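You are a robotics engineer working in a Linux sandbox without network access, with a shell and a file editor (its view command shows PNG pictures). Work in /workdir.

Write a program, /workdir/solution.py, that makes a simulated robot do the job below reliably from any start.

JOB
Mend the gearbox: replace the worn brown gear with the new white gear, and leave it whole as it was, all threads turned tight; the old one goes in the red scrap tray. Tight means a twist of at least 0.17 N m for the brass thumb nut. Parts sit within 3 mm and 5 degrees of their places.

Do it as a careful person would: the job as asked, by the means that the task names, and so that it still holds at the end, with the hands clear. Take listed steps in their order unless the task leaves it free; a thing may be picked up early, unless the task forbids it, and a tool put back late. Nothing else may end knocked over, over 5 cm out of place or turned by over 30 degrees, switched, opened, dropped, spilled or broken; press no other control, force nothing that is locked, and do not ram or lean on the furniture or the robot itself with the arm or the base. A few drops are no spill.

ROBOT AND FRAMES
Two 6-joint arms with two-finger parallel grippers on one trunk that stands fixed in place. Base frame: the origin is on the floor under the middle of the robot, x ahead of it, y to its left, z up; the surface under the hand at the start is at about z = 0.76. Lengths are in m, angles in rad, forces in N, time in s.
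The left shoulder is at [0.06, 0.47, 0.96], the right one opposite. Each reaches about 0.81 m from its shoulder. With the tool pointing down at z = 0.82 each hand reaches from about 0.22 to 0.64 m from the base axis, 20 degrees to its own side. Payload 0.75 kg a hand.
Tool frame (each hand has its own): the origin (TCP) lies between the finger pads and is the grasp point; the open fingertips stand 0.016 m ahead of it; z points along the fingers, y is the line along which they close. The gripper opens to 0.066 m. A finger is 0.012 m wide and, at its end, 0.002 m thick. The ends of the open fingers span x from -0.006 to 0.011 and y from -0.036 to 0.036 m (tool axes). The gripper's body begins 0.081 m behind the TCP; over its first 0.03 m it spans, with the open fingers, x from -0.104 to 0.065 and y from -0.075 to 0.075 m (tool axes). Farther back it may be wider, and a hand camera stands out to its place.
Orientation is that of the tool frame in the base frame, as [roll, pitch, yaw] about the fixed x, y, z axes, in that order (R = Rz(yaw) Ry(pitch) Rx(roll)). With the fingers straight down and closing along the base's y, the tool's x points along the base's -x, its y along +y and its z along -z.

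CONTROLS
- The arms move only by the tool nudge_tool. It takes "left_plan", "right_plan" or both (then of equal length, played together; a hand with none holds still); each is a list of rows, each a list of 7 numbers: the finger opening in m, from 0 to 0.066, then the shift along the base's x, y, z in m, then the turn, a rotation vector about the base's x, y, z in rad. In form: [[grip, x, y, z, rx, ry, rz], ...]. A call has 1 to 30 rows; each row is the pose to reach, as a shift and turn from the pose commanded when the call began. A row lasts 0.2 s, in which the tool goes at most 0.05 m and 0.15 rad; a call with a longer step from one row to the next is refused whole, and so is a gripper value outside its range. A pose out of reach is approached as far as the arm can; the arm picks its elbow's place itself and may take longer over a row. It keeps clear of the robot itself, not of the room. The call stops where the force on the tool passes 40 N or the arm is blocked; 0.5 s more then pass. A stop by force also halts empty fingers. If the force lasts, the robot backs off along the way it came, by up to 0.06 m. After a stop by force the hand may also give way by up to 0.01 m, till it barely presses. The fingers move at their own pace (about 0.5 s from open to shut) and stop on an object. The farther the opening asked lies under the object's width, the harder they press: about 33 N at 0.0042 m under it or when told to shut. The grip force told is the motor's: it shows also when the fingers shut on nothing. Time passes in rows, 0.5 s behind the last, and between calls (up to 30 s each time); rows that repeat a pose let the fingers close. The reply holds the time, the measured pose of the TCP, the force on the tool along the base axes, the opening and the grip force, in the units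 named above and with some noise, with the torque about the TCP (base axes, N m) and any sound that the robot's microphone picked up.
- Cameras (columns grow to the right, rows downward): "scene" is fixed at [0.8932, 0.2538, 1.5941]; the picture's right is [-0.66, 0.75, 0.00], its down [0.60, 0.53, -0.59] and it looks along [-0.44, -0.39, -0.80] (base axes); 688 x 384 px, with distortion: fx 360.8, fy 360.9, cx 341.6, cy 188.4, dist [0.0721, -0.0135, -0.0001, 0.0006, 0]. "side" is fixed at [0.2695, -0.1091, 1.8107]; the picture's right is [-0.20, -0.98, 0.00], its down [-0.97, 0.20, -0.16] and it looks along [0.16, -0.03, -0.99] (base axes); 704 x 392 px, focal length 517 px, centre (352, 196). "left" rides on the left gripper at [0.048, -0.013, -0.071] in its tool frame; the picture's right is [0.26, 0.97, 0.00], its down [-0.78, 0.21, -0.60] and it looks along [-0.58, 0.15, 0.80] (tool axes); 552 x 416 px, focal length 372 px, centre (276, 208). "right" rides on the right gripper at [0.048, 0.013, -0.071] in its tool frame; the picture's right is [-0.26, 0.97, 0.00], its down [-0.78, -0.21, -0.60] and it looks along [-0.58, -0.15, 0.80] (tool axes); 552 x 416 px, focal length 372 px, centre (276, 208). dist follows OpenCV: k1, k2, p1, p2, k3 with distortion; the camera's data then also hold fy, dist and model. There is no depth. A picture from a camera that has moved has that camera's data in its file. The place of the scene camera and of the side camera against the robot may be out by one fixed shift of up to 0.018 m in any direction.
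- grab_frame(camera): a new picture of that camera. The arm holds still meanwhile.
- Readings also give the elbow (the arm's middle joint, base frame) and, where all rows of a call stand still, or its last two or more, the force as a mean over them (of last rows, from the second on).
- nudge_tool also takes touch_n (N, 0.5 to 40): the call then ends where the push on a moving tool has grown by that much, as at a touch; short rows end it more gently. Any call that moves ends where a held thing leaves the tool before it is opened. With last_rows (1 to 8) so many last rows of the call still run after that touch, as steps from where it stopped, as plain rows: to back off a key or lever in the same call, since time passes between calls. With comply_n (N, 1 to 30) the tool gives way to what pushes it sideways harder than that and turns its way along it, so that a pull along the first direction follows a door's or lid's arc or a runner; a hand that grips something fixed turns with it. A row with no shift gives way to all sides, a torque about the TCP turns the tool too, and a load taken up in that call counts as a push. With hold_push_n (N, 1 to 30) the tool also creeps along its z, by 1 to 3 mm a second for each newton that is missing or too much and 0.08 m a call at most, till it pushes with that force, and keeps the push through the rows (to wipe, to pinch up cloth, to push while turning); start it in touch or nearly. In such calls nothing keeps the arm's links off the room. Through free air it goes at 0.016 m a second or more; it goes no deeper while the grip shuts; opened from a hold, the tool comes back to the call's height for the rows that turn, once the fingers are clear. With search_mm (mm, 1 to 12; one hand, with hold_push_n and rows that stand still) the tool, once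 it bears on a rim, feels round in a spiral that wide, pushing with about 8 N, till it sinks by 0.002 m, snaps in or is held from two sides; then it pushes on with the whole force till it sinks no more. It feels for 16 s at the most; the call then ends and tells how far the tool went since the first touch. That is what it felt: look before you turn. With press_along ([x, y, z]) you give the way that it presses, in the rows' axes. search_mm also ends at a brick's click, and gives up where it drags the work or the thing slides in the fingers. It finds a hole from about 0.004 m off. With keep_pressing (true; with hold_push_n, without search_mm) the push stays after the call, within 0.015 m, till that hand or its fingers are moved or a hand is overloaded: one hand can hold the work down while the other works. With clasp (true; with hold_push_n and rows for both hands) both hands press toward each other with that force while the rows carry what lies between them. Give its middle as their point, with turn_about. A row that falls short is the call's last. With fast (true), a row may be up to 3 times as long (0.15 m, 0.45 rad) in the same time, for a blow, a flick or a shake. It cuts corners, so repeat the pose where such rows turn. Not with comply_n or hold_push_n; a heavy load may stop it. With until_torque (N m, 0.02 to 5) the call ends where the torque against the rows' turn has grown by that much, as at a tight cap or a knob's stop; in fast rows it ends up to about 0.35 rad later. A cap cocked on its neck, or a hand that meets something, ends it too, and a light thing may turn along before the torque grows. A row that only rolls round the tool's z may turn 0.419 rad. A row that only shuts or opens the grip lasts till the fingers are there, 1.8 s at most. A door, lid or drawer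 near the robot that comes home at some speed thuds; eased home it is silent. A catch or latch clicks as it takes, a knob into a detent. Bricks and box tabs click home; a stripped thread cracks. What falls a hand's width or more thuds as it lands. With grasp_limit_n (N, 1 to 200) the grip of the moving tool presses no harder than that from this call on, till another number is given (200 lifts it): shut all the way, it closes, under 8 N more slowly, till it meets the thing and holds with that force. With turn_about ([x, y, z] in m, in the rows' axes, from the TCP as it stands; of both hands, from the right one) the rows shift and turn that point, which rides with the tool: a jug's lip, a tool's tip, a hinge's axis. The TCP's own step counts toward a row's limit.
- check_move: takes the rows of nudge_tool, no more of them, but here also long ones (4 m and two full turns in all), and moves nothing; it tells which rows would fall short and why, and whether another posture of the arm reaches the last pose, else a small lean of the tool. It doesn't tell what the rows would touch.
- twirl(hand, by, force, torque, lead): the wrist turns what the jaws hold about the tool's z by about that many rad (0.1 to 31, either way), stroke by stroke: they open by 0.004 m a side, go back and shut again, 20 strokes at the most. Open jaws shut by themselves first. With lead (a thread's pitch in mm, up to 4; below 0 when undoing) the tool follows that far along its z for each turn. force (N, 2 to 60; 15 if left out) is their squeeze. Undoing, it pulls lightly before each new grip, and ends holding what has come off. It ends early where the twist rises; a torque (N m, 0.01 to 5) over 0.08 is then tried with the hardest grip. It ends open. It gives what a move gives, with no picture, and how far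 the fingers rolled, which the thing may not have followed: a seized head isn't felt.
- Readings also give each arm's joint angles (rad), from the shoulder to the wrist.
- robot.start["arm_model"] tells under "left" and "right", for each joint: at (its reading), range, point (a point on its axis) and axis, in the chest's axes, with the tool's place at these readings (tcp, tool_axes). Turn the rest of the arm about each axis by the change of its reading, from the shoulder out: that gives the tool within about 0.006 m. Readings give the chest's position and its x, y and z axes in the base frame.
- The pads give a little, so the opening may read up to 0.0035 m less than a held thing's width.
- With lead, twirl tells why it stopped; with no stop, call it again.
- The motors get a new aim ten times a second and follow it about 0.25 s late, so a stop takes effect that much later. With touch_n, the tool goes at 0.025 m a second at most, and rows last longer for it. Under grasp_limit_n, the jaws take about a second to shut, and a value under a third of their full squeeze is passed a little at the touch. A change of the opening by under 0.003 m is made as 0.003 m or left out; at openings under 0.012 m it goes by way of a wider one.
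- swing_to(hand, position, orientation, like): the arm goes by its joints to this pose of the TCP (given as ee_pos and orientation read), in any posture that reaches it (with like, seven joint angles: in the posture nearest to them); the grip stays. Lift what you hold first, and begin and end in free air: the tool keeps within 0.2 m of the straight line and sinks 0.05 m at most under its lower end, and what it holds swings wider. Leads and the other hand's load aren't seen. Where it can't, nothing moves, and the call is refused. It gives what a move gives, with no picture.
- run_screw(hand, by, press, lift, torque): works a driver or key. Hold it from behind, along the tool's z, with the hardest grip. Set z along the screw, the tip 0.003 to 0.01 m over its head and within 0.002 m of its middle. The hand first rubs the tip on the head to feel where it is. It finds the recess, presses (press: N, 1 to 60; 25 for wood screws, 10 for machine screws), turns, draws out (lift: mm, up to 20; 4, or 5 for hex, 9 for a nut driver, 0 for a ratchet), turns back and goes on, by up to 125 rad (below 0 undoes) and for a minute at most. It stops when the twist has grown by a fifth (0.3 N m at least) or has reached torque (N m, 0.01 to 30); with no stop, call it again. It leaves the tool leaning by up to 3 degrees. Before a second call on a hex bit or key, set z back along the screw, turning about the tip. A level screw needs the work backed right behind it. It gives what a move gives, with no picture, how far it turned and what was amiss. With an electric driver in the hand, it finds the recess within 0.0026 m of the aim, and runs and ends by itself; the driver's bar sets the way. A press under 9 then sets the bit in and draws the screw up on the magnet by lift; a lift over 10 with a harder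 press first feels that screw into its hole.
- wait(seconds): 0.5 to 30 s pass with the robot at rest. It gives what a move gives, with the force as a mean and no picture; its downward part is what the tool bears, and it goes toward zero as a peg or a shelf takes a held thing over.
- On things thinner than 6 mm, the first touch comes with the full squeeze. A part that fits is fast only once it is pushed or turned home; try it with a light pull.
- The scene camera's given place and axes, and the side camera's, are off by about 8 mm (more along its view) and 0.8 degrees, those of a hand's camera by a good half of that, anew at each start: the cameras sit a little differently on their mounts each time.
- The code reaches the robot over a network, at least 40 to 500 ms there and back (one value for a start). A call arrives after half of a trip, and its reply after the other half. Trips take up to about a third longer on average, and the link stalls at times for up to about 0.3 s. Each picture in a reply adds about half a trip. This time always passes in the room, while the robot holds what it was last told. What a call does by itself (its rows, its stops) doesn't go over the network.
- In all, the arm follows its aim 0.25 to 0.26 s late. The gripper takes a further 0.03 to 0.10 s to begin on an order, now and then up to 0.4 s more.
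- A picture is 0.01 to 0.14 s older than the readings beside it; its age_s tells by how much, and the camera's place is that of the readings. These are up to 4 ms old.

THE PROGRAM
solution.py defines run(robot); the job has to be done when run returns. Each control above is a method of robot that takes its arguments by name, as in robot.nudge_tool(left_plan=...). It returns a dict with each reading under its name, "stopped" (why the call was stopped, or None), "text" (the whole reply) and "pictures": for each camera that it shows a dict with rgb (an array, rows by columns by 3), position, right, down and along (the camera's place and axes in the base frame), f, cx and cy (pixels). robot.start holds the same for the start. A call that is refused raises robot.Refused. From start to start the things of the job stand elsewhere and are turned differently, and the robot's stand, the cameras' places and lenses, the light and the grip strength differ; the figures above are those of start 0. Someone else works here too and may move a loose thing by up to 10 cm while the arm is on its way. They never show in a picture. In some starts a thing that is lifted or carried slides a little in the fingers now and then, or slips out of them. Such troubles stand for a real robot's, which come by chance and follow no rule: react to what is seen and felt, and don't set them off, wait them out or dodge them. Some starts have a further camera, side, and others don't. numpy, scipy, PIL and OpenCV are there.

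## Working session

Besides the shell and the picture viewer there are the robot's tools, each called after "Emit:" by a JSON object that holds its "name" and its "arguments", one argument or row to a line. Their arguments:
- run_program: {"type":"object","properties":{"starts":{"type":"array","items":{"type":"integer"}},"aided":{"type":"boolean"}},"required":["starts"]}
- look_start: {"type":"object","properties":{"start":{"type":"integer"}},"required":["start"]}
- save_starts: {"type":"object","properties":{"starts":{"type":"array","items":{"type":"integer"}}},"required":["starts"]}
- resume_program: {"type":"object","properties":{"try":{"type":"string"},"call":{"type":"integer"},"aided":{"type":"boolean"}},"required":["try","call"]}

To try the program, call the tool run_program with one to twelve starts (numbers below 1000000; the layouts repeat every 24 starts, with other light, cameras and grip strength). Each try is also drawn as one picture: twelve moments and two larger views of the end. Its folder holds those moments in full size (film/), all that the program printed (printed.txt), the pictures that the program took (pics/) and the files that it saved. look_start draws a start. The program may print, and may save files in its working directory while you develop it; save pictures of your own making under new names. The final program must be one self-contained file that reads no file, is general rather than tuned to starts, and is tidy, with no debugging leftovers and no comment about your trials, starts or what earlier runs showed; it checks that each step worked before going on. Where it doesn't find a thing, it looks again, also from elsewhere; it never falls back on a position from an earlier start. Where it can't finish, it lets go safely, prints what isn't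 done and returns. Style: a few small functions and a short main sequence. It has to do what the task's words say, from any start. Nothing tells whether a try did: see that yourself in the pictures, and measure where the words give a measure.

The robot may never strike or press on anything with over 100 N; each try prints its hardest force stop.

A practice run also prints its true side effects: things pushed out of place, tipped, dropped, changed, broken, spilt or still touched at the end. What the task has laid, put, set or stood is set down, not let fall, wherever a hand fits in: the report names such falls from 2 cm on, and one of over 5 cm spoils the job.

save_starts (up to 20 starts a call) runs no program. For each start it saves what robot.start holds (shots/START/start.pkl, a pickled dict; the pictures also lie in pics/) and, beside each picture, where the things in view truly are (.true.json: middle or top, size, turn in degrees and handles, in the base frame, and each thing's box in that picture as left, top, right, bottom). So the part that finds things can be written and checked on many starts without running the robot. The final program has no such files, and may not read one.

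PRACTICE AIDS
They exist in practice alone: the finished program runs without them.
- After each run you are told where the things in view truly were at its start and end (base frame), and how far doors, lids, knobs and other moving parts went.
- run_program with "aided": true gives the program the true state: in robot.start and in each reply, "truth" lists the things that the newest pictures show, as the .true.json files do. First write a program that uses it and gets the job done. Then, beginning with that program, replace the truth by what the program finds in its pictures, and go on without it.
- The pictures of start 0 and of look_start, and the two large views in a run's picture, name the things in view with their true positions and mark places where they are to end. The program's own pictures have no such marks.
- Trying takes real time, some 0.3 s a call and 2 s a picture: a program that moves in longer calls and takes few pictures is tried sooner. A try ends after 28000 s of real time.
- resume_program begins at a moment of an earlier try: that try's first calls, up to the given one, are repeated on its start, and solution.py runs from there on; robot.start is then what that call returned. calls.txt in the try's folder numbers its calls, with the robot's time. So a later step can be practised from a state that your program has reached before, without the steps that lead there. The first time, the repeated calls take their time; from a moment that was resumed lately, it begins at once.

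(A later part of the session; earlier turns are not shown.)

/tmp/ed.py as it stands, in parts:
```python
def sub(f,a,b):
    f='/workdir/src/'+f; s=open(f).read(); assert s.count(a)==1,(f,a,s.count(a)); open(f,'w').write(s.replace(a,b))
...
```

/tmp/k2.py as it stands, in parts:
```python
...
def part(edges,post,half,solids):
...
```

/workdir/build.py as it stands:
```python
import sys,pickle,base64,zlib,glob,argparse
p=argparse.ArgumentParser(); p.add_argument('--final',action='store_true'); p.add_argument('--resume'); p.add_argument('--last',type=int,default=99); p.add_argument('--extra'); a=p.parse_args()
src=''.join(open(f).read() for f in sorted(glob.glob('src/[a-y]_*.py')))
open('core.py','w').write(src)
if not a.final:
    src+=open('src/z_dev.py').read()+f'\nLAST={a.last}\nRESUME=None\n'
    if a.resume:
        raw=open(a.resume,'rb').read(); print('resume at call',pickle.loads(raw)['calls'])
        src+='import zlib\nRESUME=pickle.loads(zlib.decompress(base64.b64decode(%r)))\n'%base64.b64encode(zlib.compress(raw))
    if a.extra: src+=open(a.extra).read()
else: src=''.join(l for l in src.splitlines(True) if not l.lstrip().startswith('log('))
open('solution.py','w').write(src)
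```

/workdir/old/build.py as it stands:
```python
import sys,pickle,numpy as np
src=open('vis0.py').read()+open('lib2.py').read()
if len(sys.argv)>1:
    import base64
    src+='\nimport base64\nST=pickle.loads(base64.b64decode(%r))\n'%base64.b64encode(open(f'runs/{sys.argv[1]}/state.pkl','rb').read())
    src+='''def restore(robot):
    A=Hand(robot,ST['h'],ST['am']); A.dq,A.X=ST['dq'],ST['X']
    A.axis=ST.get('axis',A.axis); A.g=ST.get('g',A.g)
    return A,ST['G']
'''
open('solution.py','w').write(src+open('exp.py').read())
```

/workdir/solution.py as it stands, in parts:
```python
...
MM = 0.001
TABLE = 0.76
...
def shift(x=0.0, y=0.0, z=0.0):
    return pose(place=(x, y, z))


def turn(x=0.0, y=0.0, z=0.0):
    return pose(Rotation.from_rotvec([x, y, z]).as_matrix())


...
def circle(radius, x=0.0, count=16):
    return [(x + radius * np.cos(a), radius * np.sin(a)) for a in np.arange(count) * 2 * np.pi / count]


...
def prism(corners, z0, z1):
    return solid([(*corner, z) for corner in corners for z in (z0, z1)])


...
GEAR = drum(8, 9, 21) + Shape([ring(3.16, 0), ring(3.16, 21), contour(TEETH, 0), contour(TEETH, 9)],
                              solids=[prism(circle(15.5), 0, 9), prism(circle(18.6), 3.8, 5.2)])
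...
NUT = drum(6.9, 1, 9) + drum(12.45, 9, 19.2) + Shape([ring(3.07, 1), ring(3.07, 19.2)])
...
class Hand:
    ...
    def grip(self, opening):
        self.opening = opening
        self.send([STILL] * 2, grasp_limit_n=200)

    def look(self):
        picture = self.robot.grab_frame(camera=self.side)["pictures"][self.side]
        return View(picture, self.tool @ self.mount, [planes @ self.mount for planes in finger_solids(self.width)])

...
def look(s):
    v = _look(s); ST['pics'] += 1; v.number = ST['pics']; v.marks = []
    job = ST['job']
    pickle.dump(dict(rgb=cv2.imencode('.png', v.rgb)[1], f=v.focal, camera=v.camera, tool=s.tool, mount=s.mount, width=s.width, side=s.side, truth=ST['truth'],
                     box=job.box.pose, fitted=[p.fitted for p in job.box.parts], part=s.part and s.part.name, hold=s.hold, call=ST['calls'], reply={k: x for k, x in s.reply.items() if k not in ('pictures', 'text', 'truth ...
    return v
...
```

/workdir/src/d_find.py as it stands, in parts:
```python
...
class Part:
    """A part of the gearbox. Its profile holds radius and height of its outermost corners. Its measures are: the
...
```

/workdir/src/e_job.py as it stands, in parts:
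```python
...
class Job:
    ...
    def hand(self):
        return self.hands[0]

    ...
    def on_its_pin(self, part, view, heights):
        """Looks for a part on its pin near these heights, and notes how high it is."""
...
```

```bash
cd /workdir; sed -n 331,600p src/e_job.py; cat src/z_dev.py; cat drop4.py
```

```text
            self.sighted(view, None if part.z == part.seat else part)
            return self.tool_on(part, part.z)

        self.inspect(part)
        self.close_in(self.hand, part, measure, self.tool_on(part, part.z))

    def pull_off(self, part):
        hand = self.hand
        self.close_in_on_pin(part)
        self.seize(hand, part, self.box.on_pin(part, part.z))
        part.fitted, part.pose = False, self.box.on_pin(part, part.z)
        for _ in range(3):
            hand.line(self.over_pin(part, 0.038))
            if self.height(part) > 0.033:
                return
        raise Setback(f"the {part.name} doesn't come off")

    def centre_on(self, nut, roll):
        """Measures a nut's height, rolls the open fingers about it and brings them back if they have strayed."""
        def measure(view):
            if not self.on_its_pin(nut, view, nut.z + np.array([0, -1.5, 1.5]) * MM):
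                raise Setback("the thumb nut is not on its stud")
            return self.tool_on(nut, nut.z)

        hand = self.hand
        hand.grip(nut.opening)
        sunk = gap(hand.tool, self.tool_on(nut, nut.z))[2]
        if sunk > 4.5 * MM:
            hand.line(shift(z=sunk) @ hand.tool)
        for _ in range(3):
            if hand.axis is not None:
                hand.relax()
                hand.roll_to(0)
                target = measure(hand.look()) @ turn(z=roll)
                hand.roll_to(roll)
                for _ in range(3):
                    miss = gap(hand.tool, target)
                    log("   NUT %.2f" % (nut.z / MM), miss[:3] / MM, np.degrees(miss[3:]))
                    if norm(miss[:2]) < 3 * MM and abs(miss[2]) < 3 * MM:
                        return
                    if norm(miss[:2]) > 7 * MM:
                        break
                    hand.line(target)
                    hand.relax()
            hand.line(shift(z=0.025) @ hand.tool)
            self.descend(hand, nut, measure, self.tool_on(nut, nut.z))
        raise Setback("the fingers don't get around the thumb nut")

    def stroke(self, angle, squeeze, pace=0.415, **options):
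        """Grips and turns; tells whether the twist ended the turn."""
        hand, rows = self.hand, self.hand.rolling(angle, pace)
        stop = hand.send([STILL] + rows + rows[-1:] * 2, [0] * (len(rows) + 3), grasp_limit_n=squeeze, **options)
        return "torque grew" in (stop or "")

    def unscrew(self, nut):
        self.close_in_on_pin(nut)
        self.centre_on(nut, 0.55)
        self.stroke(-1.1, 200, 0.2)
        for _ in range(14):
            self.centre_on(nut, SWEEP / 2)
            self.stroke(-SWEEP, 15)
            if nut.z > 4.8 * MM and self.lift_nut(nut):
                return
        raise Setback("the thumb nut doesn't come off")

    def lift_nut(self, nut):
        """Tries with a light pull whether the gripped nut is free, and takes it off if so."""
        hand, start = self.hand, self.hand.tool
        hand.grip(0)
        for pull in (0.008, 0.014, 0.014):
            hand.line(shift(z=pull) @ start)
            rise = hand.tool[2, 3] - start[2, 3]
            if not 0.004 < rise < 0.01:
                break
        if rise >= 0.01:
            self.seize(hand, nut, hand.tool @ inv(start) @ self.box.on_pin(nut, 6.4 * MM))
            nut.fitted, nut.pose = False, level(hand.tool @ hand.hold)
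        return not nut.fitted

    def take_off(self, part):
        if part.fitted:
            self.fetch(part)
            self.set_down(self.hand, self.free_spot(part))

    def in_tray(self, part):
        self.hand.opening = 0.066
        self.tray = find_tray(self.hand, self.box, self.chart.wood(), self.tray)
        return not part.fitted and norm(part.pose[:2, 3] - self.tray[:2]) < 0.04

    def scrap(self, part):
        if not self.in_tray(part):
            self.fetch(part)
            self.set_down(self.hand, np.r_[self.tray[:2], TABLE + 0.004])
            if not self.in_tray(part):
                raise Setback("the worn gear is not in the tray")

    # ------------------------------------------------------------ putting together

    def over_pin(self, part, z):
        """The tool's pose that has the held part on its pin's axis, at a height in the gearbox."""
        frame, hold = self.box.on_pin(part, z), self.hand.hold
        if part.shape is not COVER:
            frame = frame @ turn(z=heading(self.tool_on(part, z)) - heading(frame @ inv(hold)))
        return frame @ inv(hold)

    def height(self, part):
        return apply(inv(self.box.pose) @ self.hand.tool @ self.hand.hold, part.foot)[2]

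    def thread_on(self, part):
        """Gets the held part's bore over the tip of its pin."""
        hand, hover = self.hand, part.tip + 3.5 * MM

        def measure():
            view = hand.look()
            if not self.check_hold(hand, view) or apply(hand.hold, (0, 0, part.top))[2] > 11.5 * MM:
                raise Setback(f"the {part.name} sits badly in the fingers")
            if part.shape is not COVER:
                self.sighted(view)
            return self.over_pin(part, hover)

        hand.travel(hand.raised(self.over_pin(part, 0.05)))
        for _ in range(3):
            hand.settle(shift(z=0.012) @ measure())
            hand.servo(measure(), measure, 0.6 * MM, 1.5 * MM, again=True)
            hand.line(self.over_pin(part, part.tip - 7 * MM), step=0.002)
            if self.height(part) > part.tip - 2.5 * MM:
                hand.send([STILL] * 2, hold_push_n=5, search_mm=5)
            off = norm(gap(hand.tool, self.over_pin(part, 0))[:2])
            if self.height(part) < part.tip - 2.5 * MM and off < 3 * MM:
                return
            hand.line(self.over_pin(part, part.tip + 0.018))
        raise Setback(f"the {part.name} doesn't go on")

    def press_home(self, part):
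        """Lowers the held part onto its seat. A gear is turned a little till its teeth mesh, and
        the cover is drawn away from the motor, whose sleeve would catch its rim."""
        for k, wiggle in enumerate((0, 0.06, -0.06, 0.12)):
            target = self.over_pin(part, part.seat - 2 * MM)
            if part.shape is COVER:
                seat = self.box.on_pin(part, part.seat)
                target = seat @ shift(-(2 + k) * MM) @ turn(y=0.015 * (1 + k % 2)) @ inv(seat) @ target
                self.hand.line(shift(z=0.014) @ target)
            self.hand.line(target @ turn(z=0 if part.shape is COVER else wiggle))
            if self.height(part) < part.seat + (4.5 if part.shape is KNOB else 2) * MM:
                return
        raise Setback(f"the {part.name} doesn't go home")

    def snapped(self):
        return "snap" in self.hand.heard.rpartition("pop")[2]

    def snap_on(self):
        for force in (22, 26, 30):
            if not self.snapped():
                self.hand.press(force, 10)
                self.hand.press(1, 6)
        if not self.snapped():
            raise Setback("the knob doesn't snap on")

    def screw_on(self, nut):
        for strokes in range(14):
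            self.centre_on(nut, -SWEEP / 2)
            if nut.z < 2.4 * MM:
                return self.tighten(nut)
            push = dict(hold_push_n=2, press_along=[0, 0, -1]) if strokes > 2 and nut.z > 5.2 * MM else {}
            self.stroke(SWEEP, 15, **push)
        raise Setback("the thumb nut doesn't run down")

    def tighten(self, nut):
        """Turns with the hardest grip until more than a tight nut's twist has stopped the wrist twice, then nips up.
        Leaning jaws wedge on the nut as they roll past zero, so the later strokes end short of that."""
        stops = 0
        for _ in range(24):
            start, end, pace, torque = ((-1.3, 1.3, 0.1, 1.15), (-1.1, -0.1, 0.05, 1.15), (-0.45, -0.1, 0.04, 1.7))[stops]
            self.centre_on(nut, start)
            stopped = self.stroke(end - start, 200, pace, until_torque=torque * TIGHT)
            log("   TIGHTEN", stops, stopped, "%.2f" % (self.hand.roll - start))
            if stops == 2:
                return self.hand.grip(nut.opening)
            stops += stopped
        raise Setback("the thumb nut doesn't get tight")

    def put_on(self, part):
        hand = self.hand
        if part.fitted:
            self.close_in_on_pin(part)
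            if part.shape is not NUT:
                self.seize(hand, part, self.box.on_pin(part, part.z))
        else:
            if part.shape is COVER:
                hand.travel(hand.raised(self.tool_on(part, 0.03)))
                self.sighted(hand.look())
            self.fetch(part)
            self.thread_on(part)
        if part.shape is not NUT:
            self.press_home(part)
        if part.shape is KNOB:
            self.snap_on()
        part.fitted = True
        if hand.part:
            part.z = self.height(part)
            self.let_go(hand)
        if part.shape is NUT:
            self.screw_on(part)
        hand.line(shift(z=0.04) @ hand.tool)
        if not self.on_its_pin(part, hand.look(), [part.seat]) or part.z > part.seat + (3.5 if part.shape is GEAR else 2.4) * MM:
            raise Setback(f"the {part.name} is not in its place")
        part.z = part.seat

    def withdraw(self):
        self.free_hands()
        for hand in self.hands:
            hand.rest()

    # ------------------------------------------------------------ when things go wrong

    def free_hands(self):
        """Lays down what the hands hold and takes them up from the work."""
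        for hand in self.hands:
            if hand.part:
                try:
                    hand.send([STILL])
                    hand.line(shift(z=0.02) @ hand.tool)
                    hand.line(hand.raised(hand.tool))
                except Setback:  # it has slipped out, or is caught on something
                    self.let_go(hand)
            if hand.part:
                hand.part.fitted = False
                self.set_down(hand, self.free_spot(hand.part, None if hand is self.hand else hand))
            elif not hand.resting:
                hand.grip(min(0.066, max(0.036, hand.width + 0.01)))
                hand.line(hand.tool @ shift(z=-0.04))

    def attempt(self, step, *parts):
        """Does a step; after a setback it clears up, finds the part anew and has another go."""
        for go in range(8):
            try:
                if go:
                    self.free_hands()
                    for part in parts if step != self.stage else ():
                        self.locate(part)
                return step(*parts)
            except (Setback, self.refused, ValueError) as trouble:
                reason, self.setbacks = str(trouble), self.setbacks + 1
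                print(f"Setback: {reason}")
        raise Unfinished(reason)


def steps(job):
    box = job.box
    off = [box.knob, *box.nuts, box.cover, box.collar]
    return ([(job.prepare,), (job.stage, box.new)]
            + [(job.take_off, part) for part in off] + [(job.scrap, box.worn)]
            + [(job.put_on, part) for part in [box.new] + off[::-1]] + [(job.withdraw,)])


def run(robot):
    job = Job(robot)
    to_do = steps(job)
    try:
        while to_do:
            job.attempt(*to_do[0])
            to_do.pop(0)
        print("The gearbox is mended.")
    except Unfinished as reason:
        names = [" ".join([step.__name__.replace("_", " ")] + [part.name for part in parts]) for step, *parts in to_do]
        print(f"Stopped because {reason}. Not done: {', '.join(names)}.")
        with suppress(Unfinished):
            job.attempt(job.withdraw)


# ================= DEV WRAPPER =================
import pickle, time, traceback, sys, base64
np.set_printoptions(precision=2, suppress=True, linewidth=170)
LOG = open('log.txt', 'w', buffering=1)
ST = dict(calls=0, pics=0, t=0.0, job=None, truth=None)
def log(*a): print('[%d p%d t%.0f]' % (ST['calls'], ST['pics'], ST['t']), *a, file=LOG)
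_print = print
def print(*a, **k):
    if not k: log(*a)
    _print(*a, **k)
class Spy:
    def __init__(s, robot): s.robot = robot; s.start = robot.start; s.Refused = robot.Refused
    def __getattr__(s, name):
        def call(**kw):
            r = getattr(s.robot, name)(**kw); ST['calls'] += 1; ST['t'] = r.get('time', ST['t'])
            if name == 'grab_frame': ST['truth'] = r.get('truth')
            if r.get('stopped'): log('      STOP', r['stopped'][:150])
            snd = [l for l in r.get('text', '').split('\n') if 'sound' in l or 'heard' in l]
            if snd: log('      SOUND', snd, [(k, v) for k, v in r.items() if 'heard' in k or 'sound' in k])
            return r
        return call
def state(h):
    job = ST['job']; T = h.tool; inbox = job.box.pose is not None and norm(T[:2, 3] - job.box.pose[:2, 3]) < .075
    L = inv(job.box.pose) @ T if inbox else T
    return '%s %s %s z%s F%s w%.1f' % (h.side[0], 'G' if inbox else 'W', np.round(L[:3, 3] * 1000, 1), np.round(np.degrees(L[:2, 2]), 1), h.reading('force'), h.width * 1000)
def trace(cls, name, show):
    f = getattr(cls, name)
    def g(s, *a, **k):
        r = f(s, *a, **k); m = show(s, r, *a, **k)
        if m: log(m)
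        return r
    setattr(cls, name, g)
for n in ('line', 'settle'): trace(Hand, n, lambda s, r, T, *a, n=n, **k: '    %s miss %s %s' % (n, np.round(-gap(s.tool, T)[:3] * 1000, 1), state(s)))
trace(Hand, 'grip', lambda s, r, *a, **k: '    grip ' + state(s) + ' ff %.1f' % s.reading('finger_force'))
trace(Hand, 'send', lambda s, r, *a, **k: k and k != dict(grasp_limit_n=200) and '    send %s %s M%s q6 %.2f' % (k, state(s), s.reading('torque'), s.roll))
_check = Job.check_hold
def check_hold(s, h, v):
    DEPTH[0] += 1
    try: ok = _check(s, h, v)
    finally: DEPTH[0] -= 1
    b = v.blinds; v.blinds = b[:2]; v.fit(h.part.shape, h.tool @ h.hold, HELD / 10, (2,)); v.blinds = b
    return ok
Job.check_hold = check_hold
trace(Job, 'check_hold', lambda s, r, h, v: '    hold %s tilt %s' % (h.hold[:3, 3] * 1000, np.degrees(h.hold[:2, 2])))
trace(Job, 'free_spot', lambda s, r, part, *a: '  spot %s %s' % (part.name, r * 1000))
_look = Hand.look
def look(s):
    v = _look(s); ST['pics'] += 1; v.number = ST['pics']; v.marks = []
    job = ST['job']
    pickle.dump(dict(rgb=cv2.imencode('.png', v.rgb)[1], f=v.focal, camera=v.camera, tool=s.tool, mount=s.mount, width=s.width, side=s.side, truth=ST['truth'],
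                     box=job.box.pose, fitted=[p.fitted for p in job.box.parts], part=s.part and s.part.name, hold=s.hold, call=ST['calls'], reply={k: x for k, x in s.reply.items() if k not in ('pictures', 'text', 'truth')}), open('v%03d.pkl' % v.number, 'wb'))
    return v
Hand.look = look
MOVES = []
_line = Hand.line
def line(s, T, *a, **k):
    d = dict(side=s.side, q0=s.joints, f0=s.reading('force'), m0=s.reading('torque'), want=s.inverse(T), part=s.part and s.part.name, fitted=s.part and s.part.fitted, call=ST['calls'], model=s.model)
    r = _line(s, T, *a, **k); MOVES.append(dict(d, q1=s.joints, f1=s.reading('force'), m1=s.reading('torque'))); pickle.dump(MOVES, open('moves.pkl', 'wb'))
    return r
Hand.line = line
DEPTH = [0]
def shape_name(shape): return {id(globals()[k]): k for k in ('GEAR', 'COLLAR', 'NUT', 'KNOB', 'COVER')}.get(id(shape), 'box' if shape.posts else 'fingers')
def overlay(v, shape, P, share):
    if not hasattr(v, 'im'): v.im = cv2.resize(v.rgb[:, :, ::-1], None, fx=1.5, fy=1.5, interpolation=cv2.INTER_CUBIC); v.n = 0
    for u in v.edges(shape, inv(v.camera) @ P)[1]: cv2.circle(v.im, tuple((((u + .5) * 1.5 - .5) * 16).astype(int)), 12, (0, 255, 0) if share > .55 else (255, 0, 255), -1, cv2.LINE_AA, 4)
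    v.n += 1; cv2.putText(v.im, '%s %.2f' % (shape_name(shape), share), (5, 610 - 22 * v.n), 0, .7, (0, 255, 255), 2); cv2.imwrite('o%03d.jpg' % v.number, v.im)
def outer(name):
    f = getattr(View, name)
    def g(s, shape, *a, **k):
        DEPTH[0] += 1
        try: r = f(s, shape, *a, **k)
        finally: DEPTH[0] -= 1
        if not DEPTH[0]:
            overlay(s, shape, *r); log('      %s %s %.2f at %s tilt %.1f yaw %.1f' % (name, shape_name(shape), r[1], np.round(r[0][:3, 3] * 1000, 1), np.degrees(tilt(r[0])), np.degrees(heading(r[0]))))
        return r
    setattr(View, name, g)
for n in ('fit', 'match', 'track'): outer(n)
_spot = spot_part
def spot_part(v, box, part):
    DEPTH[0] += 1
    try: r = _spot(v, box, part)
    finally: DEPTH[0] -= 1
    if r[0] is not None: overlay(v, part.shape, *r); log('      spot %s %.2f at %s tilt %.1f' % (part.name, r[1], np.round(r[0][:3, 3] * 1000, 1), np.degrees(tilt(r[0]))))
    return r
_sight = sight
def sight(v, box, unsure=None):
    DEPTH[0] += 1
    try: r = _sight(v, box, unsure)
    finally: DEPTH[0] -= 1
    DEPTH[0] += 1; s = v.fit(box.shape(unsure), box.pose, UPRIGHT * [.01, .01, .01, 1, 1, .01], (2,))[1]; DEPTH[0] -= 1
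    overlay(v, box.shape(unsure), box.pose, s); log('      track box %.2f at %s yaw %.1f %s' % (s, np.round(box.pose[:3, 3] * 1000, 1), np.degrees(heading(box.pose)), '' if r else 'UNSURE'))
    return r
_search = Job.search
def search(s, part):
    _search(s, part); log('   FOUND', part.name, part.pose[:3, 3] * 1000, 'tilt %.0f' % np.degrees(tilt(part.pose)), 'G', apply(inv(s.box.pose), part.pose[:3, 3]) * 1000)
Job.search = search
def chart_picture(job):
    c = job.chart
    with np.errstate(all='ignore'): im = np.nan_to_num(np.nanmedian(c.layers, 0)).clip(0, 255).astype(np.uint8)[:, :, ::-1].copy()
    for b in cv2.findContours(c.bare(), cv2.RETR_LIST, cv2.CHAIN_APPROX_NONE)[0]: im[b[:, 0, 1], b[:, 0, 0]] = (0, 255, 0)
    for P in [job.box.pose]: im[c.cell(apply(P, contour(PLATE, 0)[:, :3]))] = (255, 255, 0)
    for p in [p.pose[:3, 3] for p in job.box.parts if p.pose is not None and not p.fitted] + [job.tray]: cv2.circle(im, tuple(int(k) for k in c.cell(p)[::-1]), 4, (255, 0, 255), 1)
    cv2.imwrite('chart.png', im[::-1, ::-1])
def dump(job, k):
    hs = [(h.robot, h.reply) for h in job.hands]
    def plain(o): return {a: b for a, b in o.__dict__.items() if a not in ('robot', 'reply', 'shape', 'part', 'other')}
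    pickle.dump(dict(step=k, calls=ST['calls'], hands=[dict(plain(h), part=h.part and job.box.parts.index(h.part)) for h in job.hands], parts=[plain(p) for p in job.box.parts], box=job.box.pose,
                     job={a: b for a, b in job.__dict__.items() if a not in ('hands', 'box', 'chart', 'refused')}, chart=job.chart and job.chart.layers.astype(np.float16)), open('state%02d.pkl' % k, 'wb'))
def restore(robot, d):
    robot.start = dict(robot.start, arm_model={h['side']: h['model'] for h in d['hands']})
    job = Job(robot); job.hands.sort(key=lambda h: h.side != d['hands'][0]['side'])
    for p, x in zip(job.box.parts, d['parts']): p.pose, p.fitted, p.z = x['pose'], x['fitted'], x.get('z', p.z)
    for h, x in zip(job.hands, d['hands']): h.__dict__.update(x); h.part = None if x['part'] is None else job.box.parts[x['part']]
    job.box.stand_at(d['box']); job.__dict__.update(d['job'])
    if d['chart'] is not None: job.chart = Chart(); job.chart.layers = d['chart'].astype(np.float32)
    ST['calls'] = d['calls']
    return job
def run(robot):
    import warnings; warnings.simplefilter('ignore'); cv2.setNumThreads(1)
    robot = Spy(robot); t0 = time.time()
    job = restore(robot, RESUME) if RESUME else Job(robot); ST['job'] = job
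    try:
        for k, (step, *parts) in enumerate(steps(job)):
            if k < (RESUME['step'] if RESUME else 0): continue
            if k >= LAST: break
            dump(job, k); log('STEP', k, step.__name__, *[p.name for p in parts], 'real %.0f cpu %.0f' % (time.time() - t0, time.process_time()))
            (job.attempt if hasattr(job, 'attempt') else lambda f, *a: f(*a))(step, *parts)
            if job.chart: chart_picture(job)
            if k < 2: log('  offsets', np.degrees(job.hand.offsets), 'mount', job.hand.mount[:3, 3] * 1000, 'box', job.box.pose[:3, 3] * 1000, np.degrees(heading(job.box.pose)), 'tray', job.tray)
        print('DONE real %.0f' % (time.time() - t0))
    except Exception as e:
        log(traceback.format_exc()); print('FAILED in step', k, repr(e))
        if isinstance(e, Unfinished):
            with suppress(Unfinished): job.attempt(job.withdraw)
import random, zlib
CHOICE=list(range(7,14)); COUNT=2
_attempt = Job.attempt
def attempt(s, step, *parts):
    ST['step'] = ST.get('step', (RESUME['step'] if RESUME else 0) - 1) + 1
    if 'rng' not in ST:
        ST['rng'] = random.Random(zlib.crc32(next(iter(s.hand.robot.start['pictures'].values()))['rgb'].tobytes()))
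        ST['drops'] = set(ST['rng'].sample(CHOICE, COUNT)); log('DROPS', ST['drops'])
    ST['armed'] = ST['step'] in ST['drops']
    return _attempt(s, step, *parts)
Job.attempt = attempt
_go = Hand.go
def go(s, *targets, **k):
    if not (s.part and ST.get('armed')): return _go(s, *targets, **k)
    rows = [STILL]
    for t in targets: rows += ramp(rows[-1], s.way_to(t), 0.04)
    rows = rows[1:28]
    if len(rows) < 4: return _go(s, *targets, **k)
    ST['armed'] = False; n = ST['rng'].randint(1, len(rows) - 1); part = s.part; s.part = None
    s.send(rows[:n + 1] + rows[n:n + 1], [0] * n + [0.066] * 2); s.part = part
    print('DROP', part.name, 'step', ST['step'], 'at', np.round(s.tool[:3, 3] * 1000), 'G', np.round(apply(inv(ST['job'].box.pose), s.tool[:3, 3]) * 1000))
    s.grip(0)
Hand.go = go
```

```bash
cd /workdir; cp -r src old/src_036; python build.py --final; python -m pyflakes solution.py 2>&1 | head; awk 'length>120' solution.py | wc -l; awk 'length>120 {print length": "$0}' solution.py; grep -n "log(" solution.py; python -c "import solution"; wc -l solution.py
```

```text
python3.13: No module named pyflakes
6
121:         return [shift(z=max(0, lift)) @ grip for grip, lift in zip(grips, lifts) if lift < 5 * MM and grip[2, 2] < -0.68]
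123:         self.nuts = [Part("thumb nut", NUT, [(6.9, 1), (12.4, 9), (12.4, 19.2)], (23.5, 5.5, x, 0, 12)) for x in (46, -46)]
123:     attitudes = [turn(z=yaw) @ turn(y=pitch) @ turn(x=roll) @ shift(0.0235, 0, -0.03) for yaw in np.arange(36) * np.pi / 18
122:         solids += [prism(circle(14), 0, 25) @ shift(*-self.tray[:2] - np.array(wall) * MM, -TABLE) for wall in circle(60)]
122:             start, end, pace, torque = ((-1.3, 1.3, 0.1, 1.15), (-1.1, -0.1, 0.05, 1.15), (-0.45, -0.1, 0.04, 1.7))[stops]
129:         if not self.on_its_pin(part, hand.look(), [part.seat]) or part.z > part.seat + (3.5 if part.shape is GEAR else 2.4) * MM:
763:        return np.log(red / green), (green - blue) / np.maximum(red - blue, 1)
800:    blueness = np.log(chart.layers[..., 2] / chart.layers[..., 0])
949:    for size, middle in sorted(zip(sizes[:, 4], middles.tolist()), key=lambda patch: abs(np.log(patch[0] / 400)))[:4]:
1579 solution.py
```

```bash
cd /workdir; cat /tmp/ed.py; cat > /tmp/e1.py <<'EOF'
import sys; sys.path.insert(0,'/tmp')
from ed import *
sub('d_find.py','''        return [shift(z=max(0, lift)) @ grip for grip, lift in zip(grips, lifts) if lift < 5 * MM and grip[2, 2] < -0.68]''',
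'''        return [shift(z=max(0, lift)) @ grip for grip, lift in zip(grips, lifts)
                if lift < 5 * MM and grip[2, 2] < -0.68]''')
sub('d_find.py','''        self.nuts = [Part("thumb nut", NUT, [(6.9, 1), (12.4, 9), (12.4, 19.2)], (23.5, 5.5, x, 0, 12)) for x in (46, -46)]''',
'''        self.nuts = [Part("thumb nut", NUT, [(6.9, 1), (12.4, 9), (12.4, 19.2)], (23.5, 5.5, x, 0, 12))
                     for x in (46, -46)]''')
sub('d_find.py','''    attitudes = [turn(z=yaw) @ turn(y=pitch) @ turn(x=roll) @ shift(0.0235, 0, -0.03) for yaw in np.arange(36) * np.pi / 18
''','''    attitudes = [turn(z=yaw) @ turn(y=pitch) @ turn(x=roll) @ shift(0.0235, 0, -0.03)
                 for yaw in np.arange(36) * np.pi / 18
''')
sub('e_job.py','''        solids += [prism(circle(14), 0, 25) @ shift(*-self.tray[:2] - np.array(wall) * MM, -TABLE) for wall in circle(60)]''',
'''        solids += [prism(circle(14), 0, 25) @ shift(*-self.tray[:2] - np.array(wall) * MM, -TABLE)
                   for wall in circle(60)]''')
sub('e_job.py','''        stops = 0
        for _ in range(24):
            start, end, pace, torque = ((-1.3, 1.3, 0.1, 1.15), (-1.1, -0.1, 0.05, 1.15), (-0.45, -0.1, 0.04, 1.7))[stops]
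''','''        stages, stops = ((-1.3, 1.3, 0.1, 1.15), (-1.1, -0.1, 0.05, 1.15), (-0.45, -0.1, 0.04, 1.7)), 0
        for _ in range(24):
            start, end, pace, torque = stages[stops]
''')
sub('e_job.py','''        if not self.on_its_pin(part, hand.look(), [part.seat]) or part.z > part.seat + (3.5 if part.shape is GEAR else 2.4) * MM:
''','''        leeway = (3.5 if part.shape is GEAR else 2.4) * MM
        if not self.on_its_pin(part, hand.look(), [part.seat]) or part.z > part.seat + leeway:
''')
EOF
python /tmp/e1.py; python build.py --final; awk 'length>120' solution.py | wc -l; python -c "import solution"; cp solution.py old/final_037.py
```

```text
def sub(f,a,b):
    f='/workdir/src/'+f; s=open(f).read(); assert s.count(a)==1,(f,a,s.count(a)); open(f,'w').write(s.replace(a,b))
def block(f,start,end,new):
    f='/workdir/src/'+f; s=open(f).read(); assert s.count(start)==1,(start,s.count(start)); a=s.index(start); b=s.index(end,a+1) if end else len(s)
    open(f,'w').write(s[:a]+new+s[b:])
0
```

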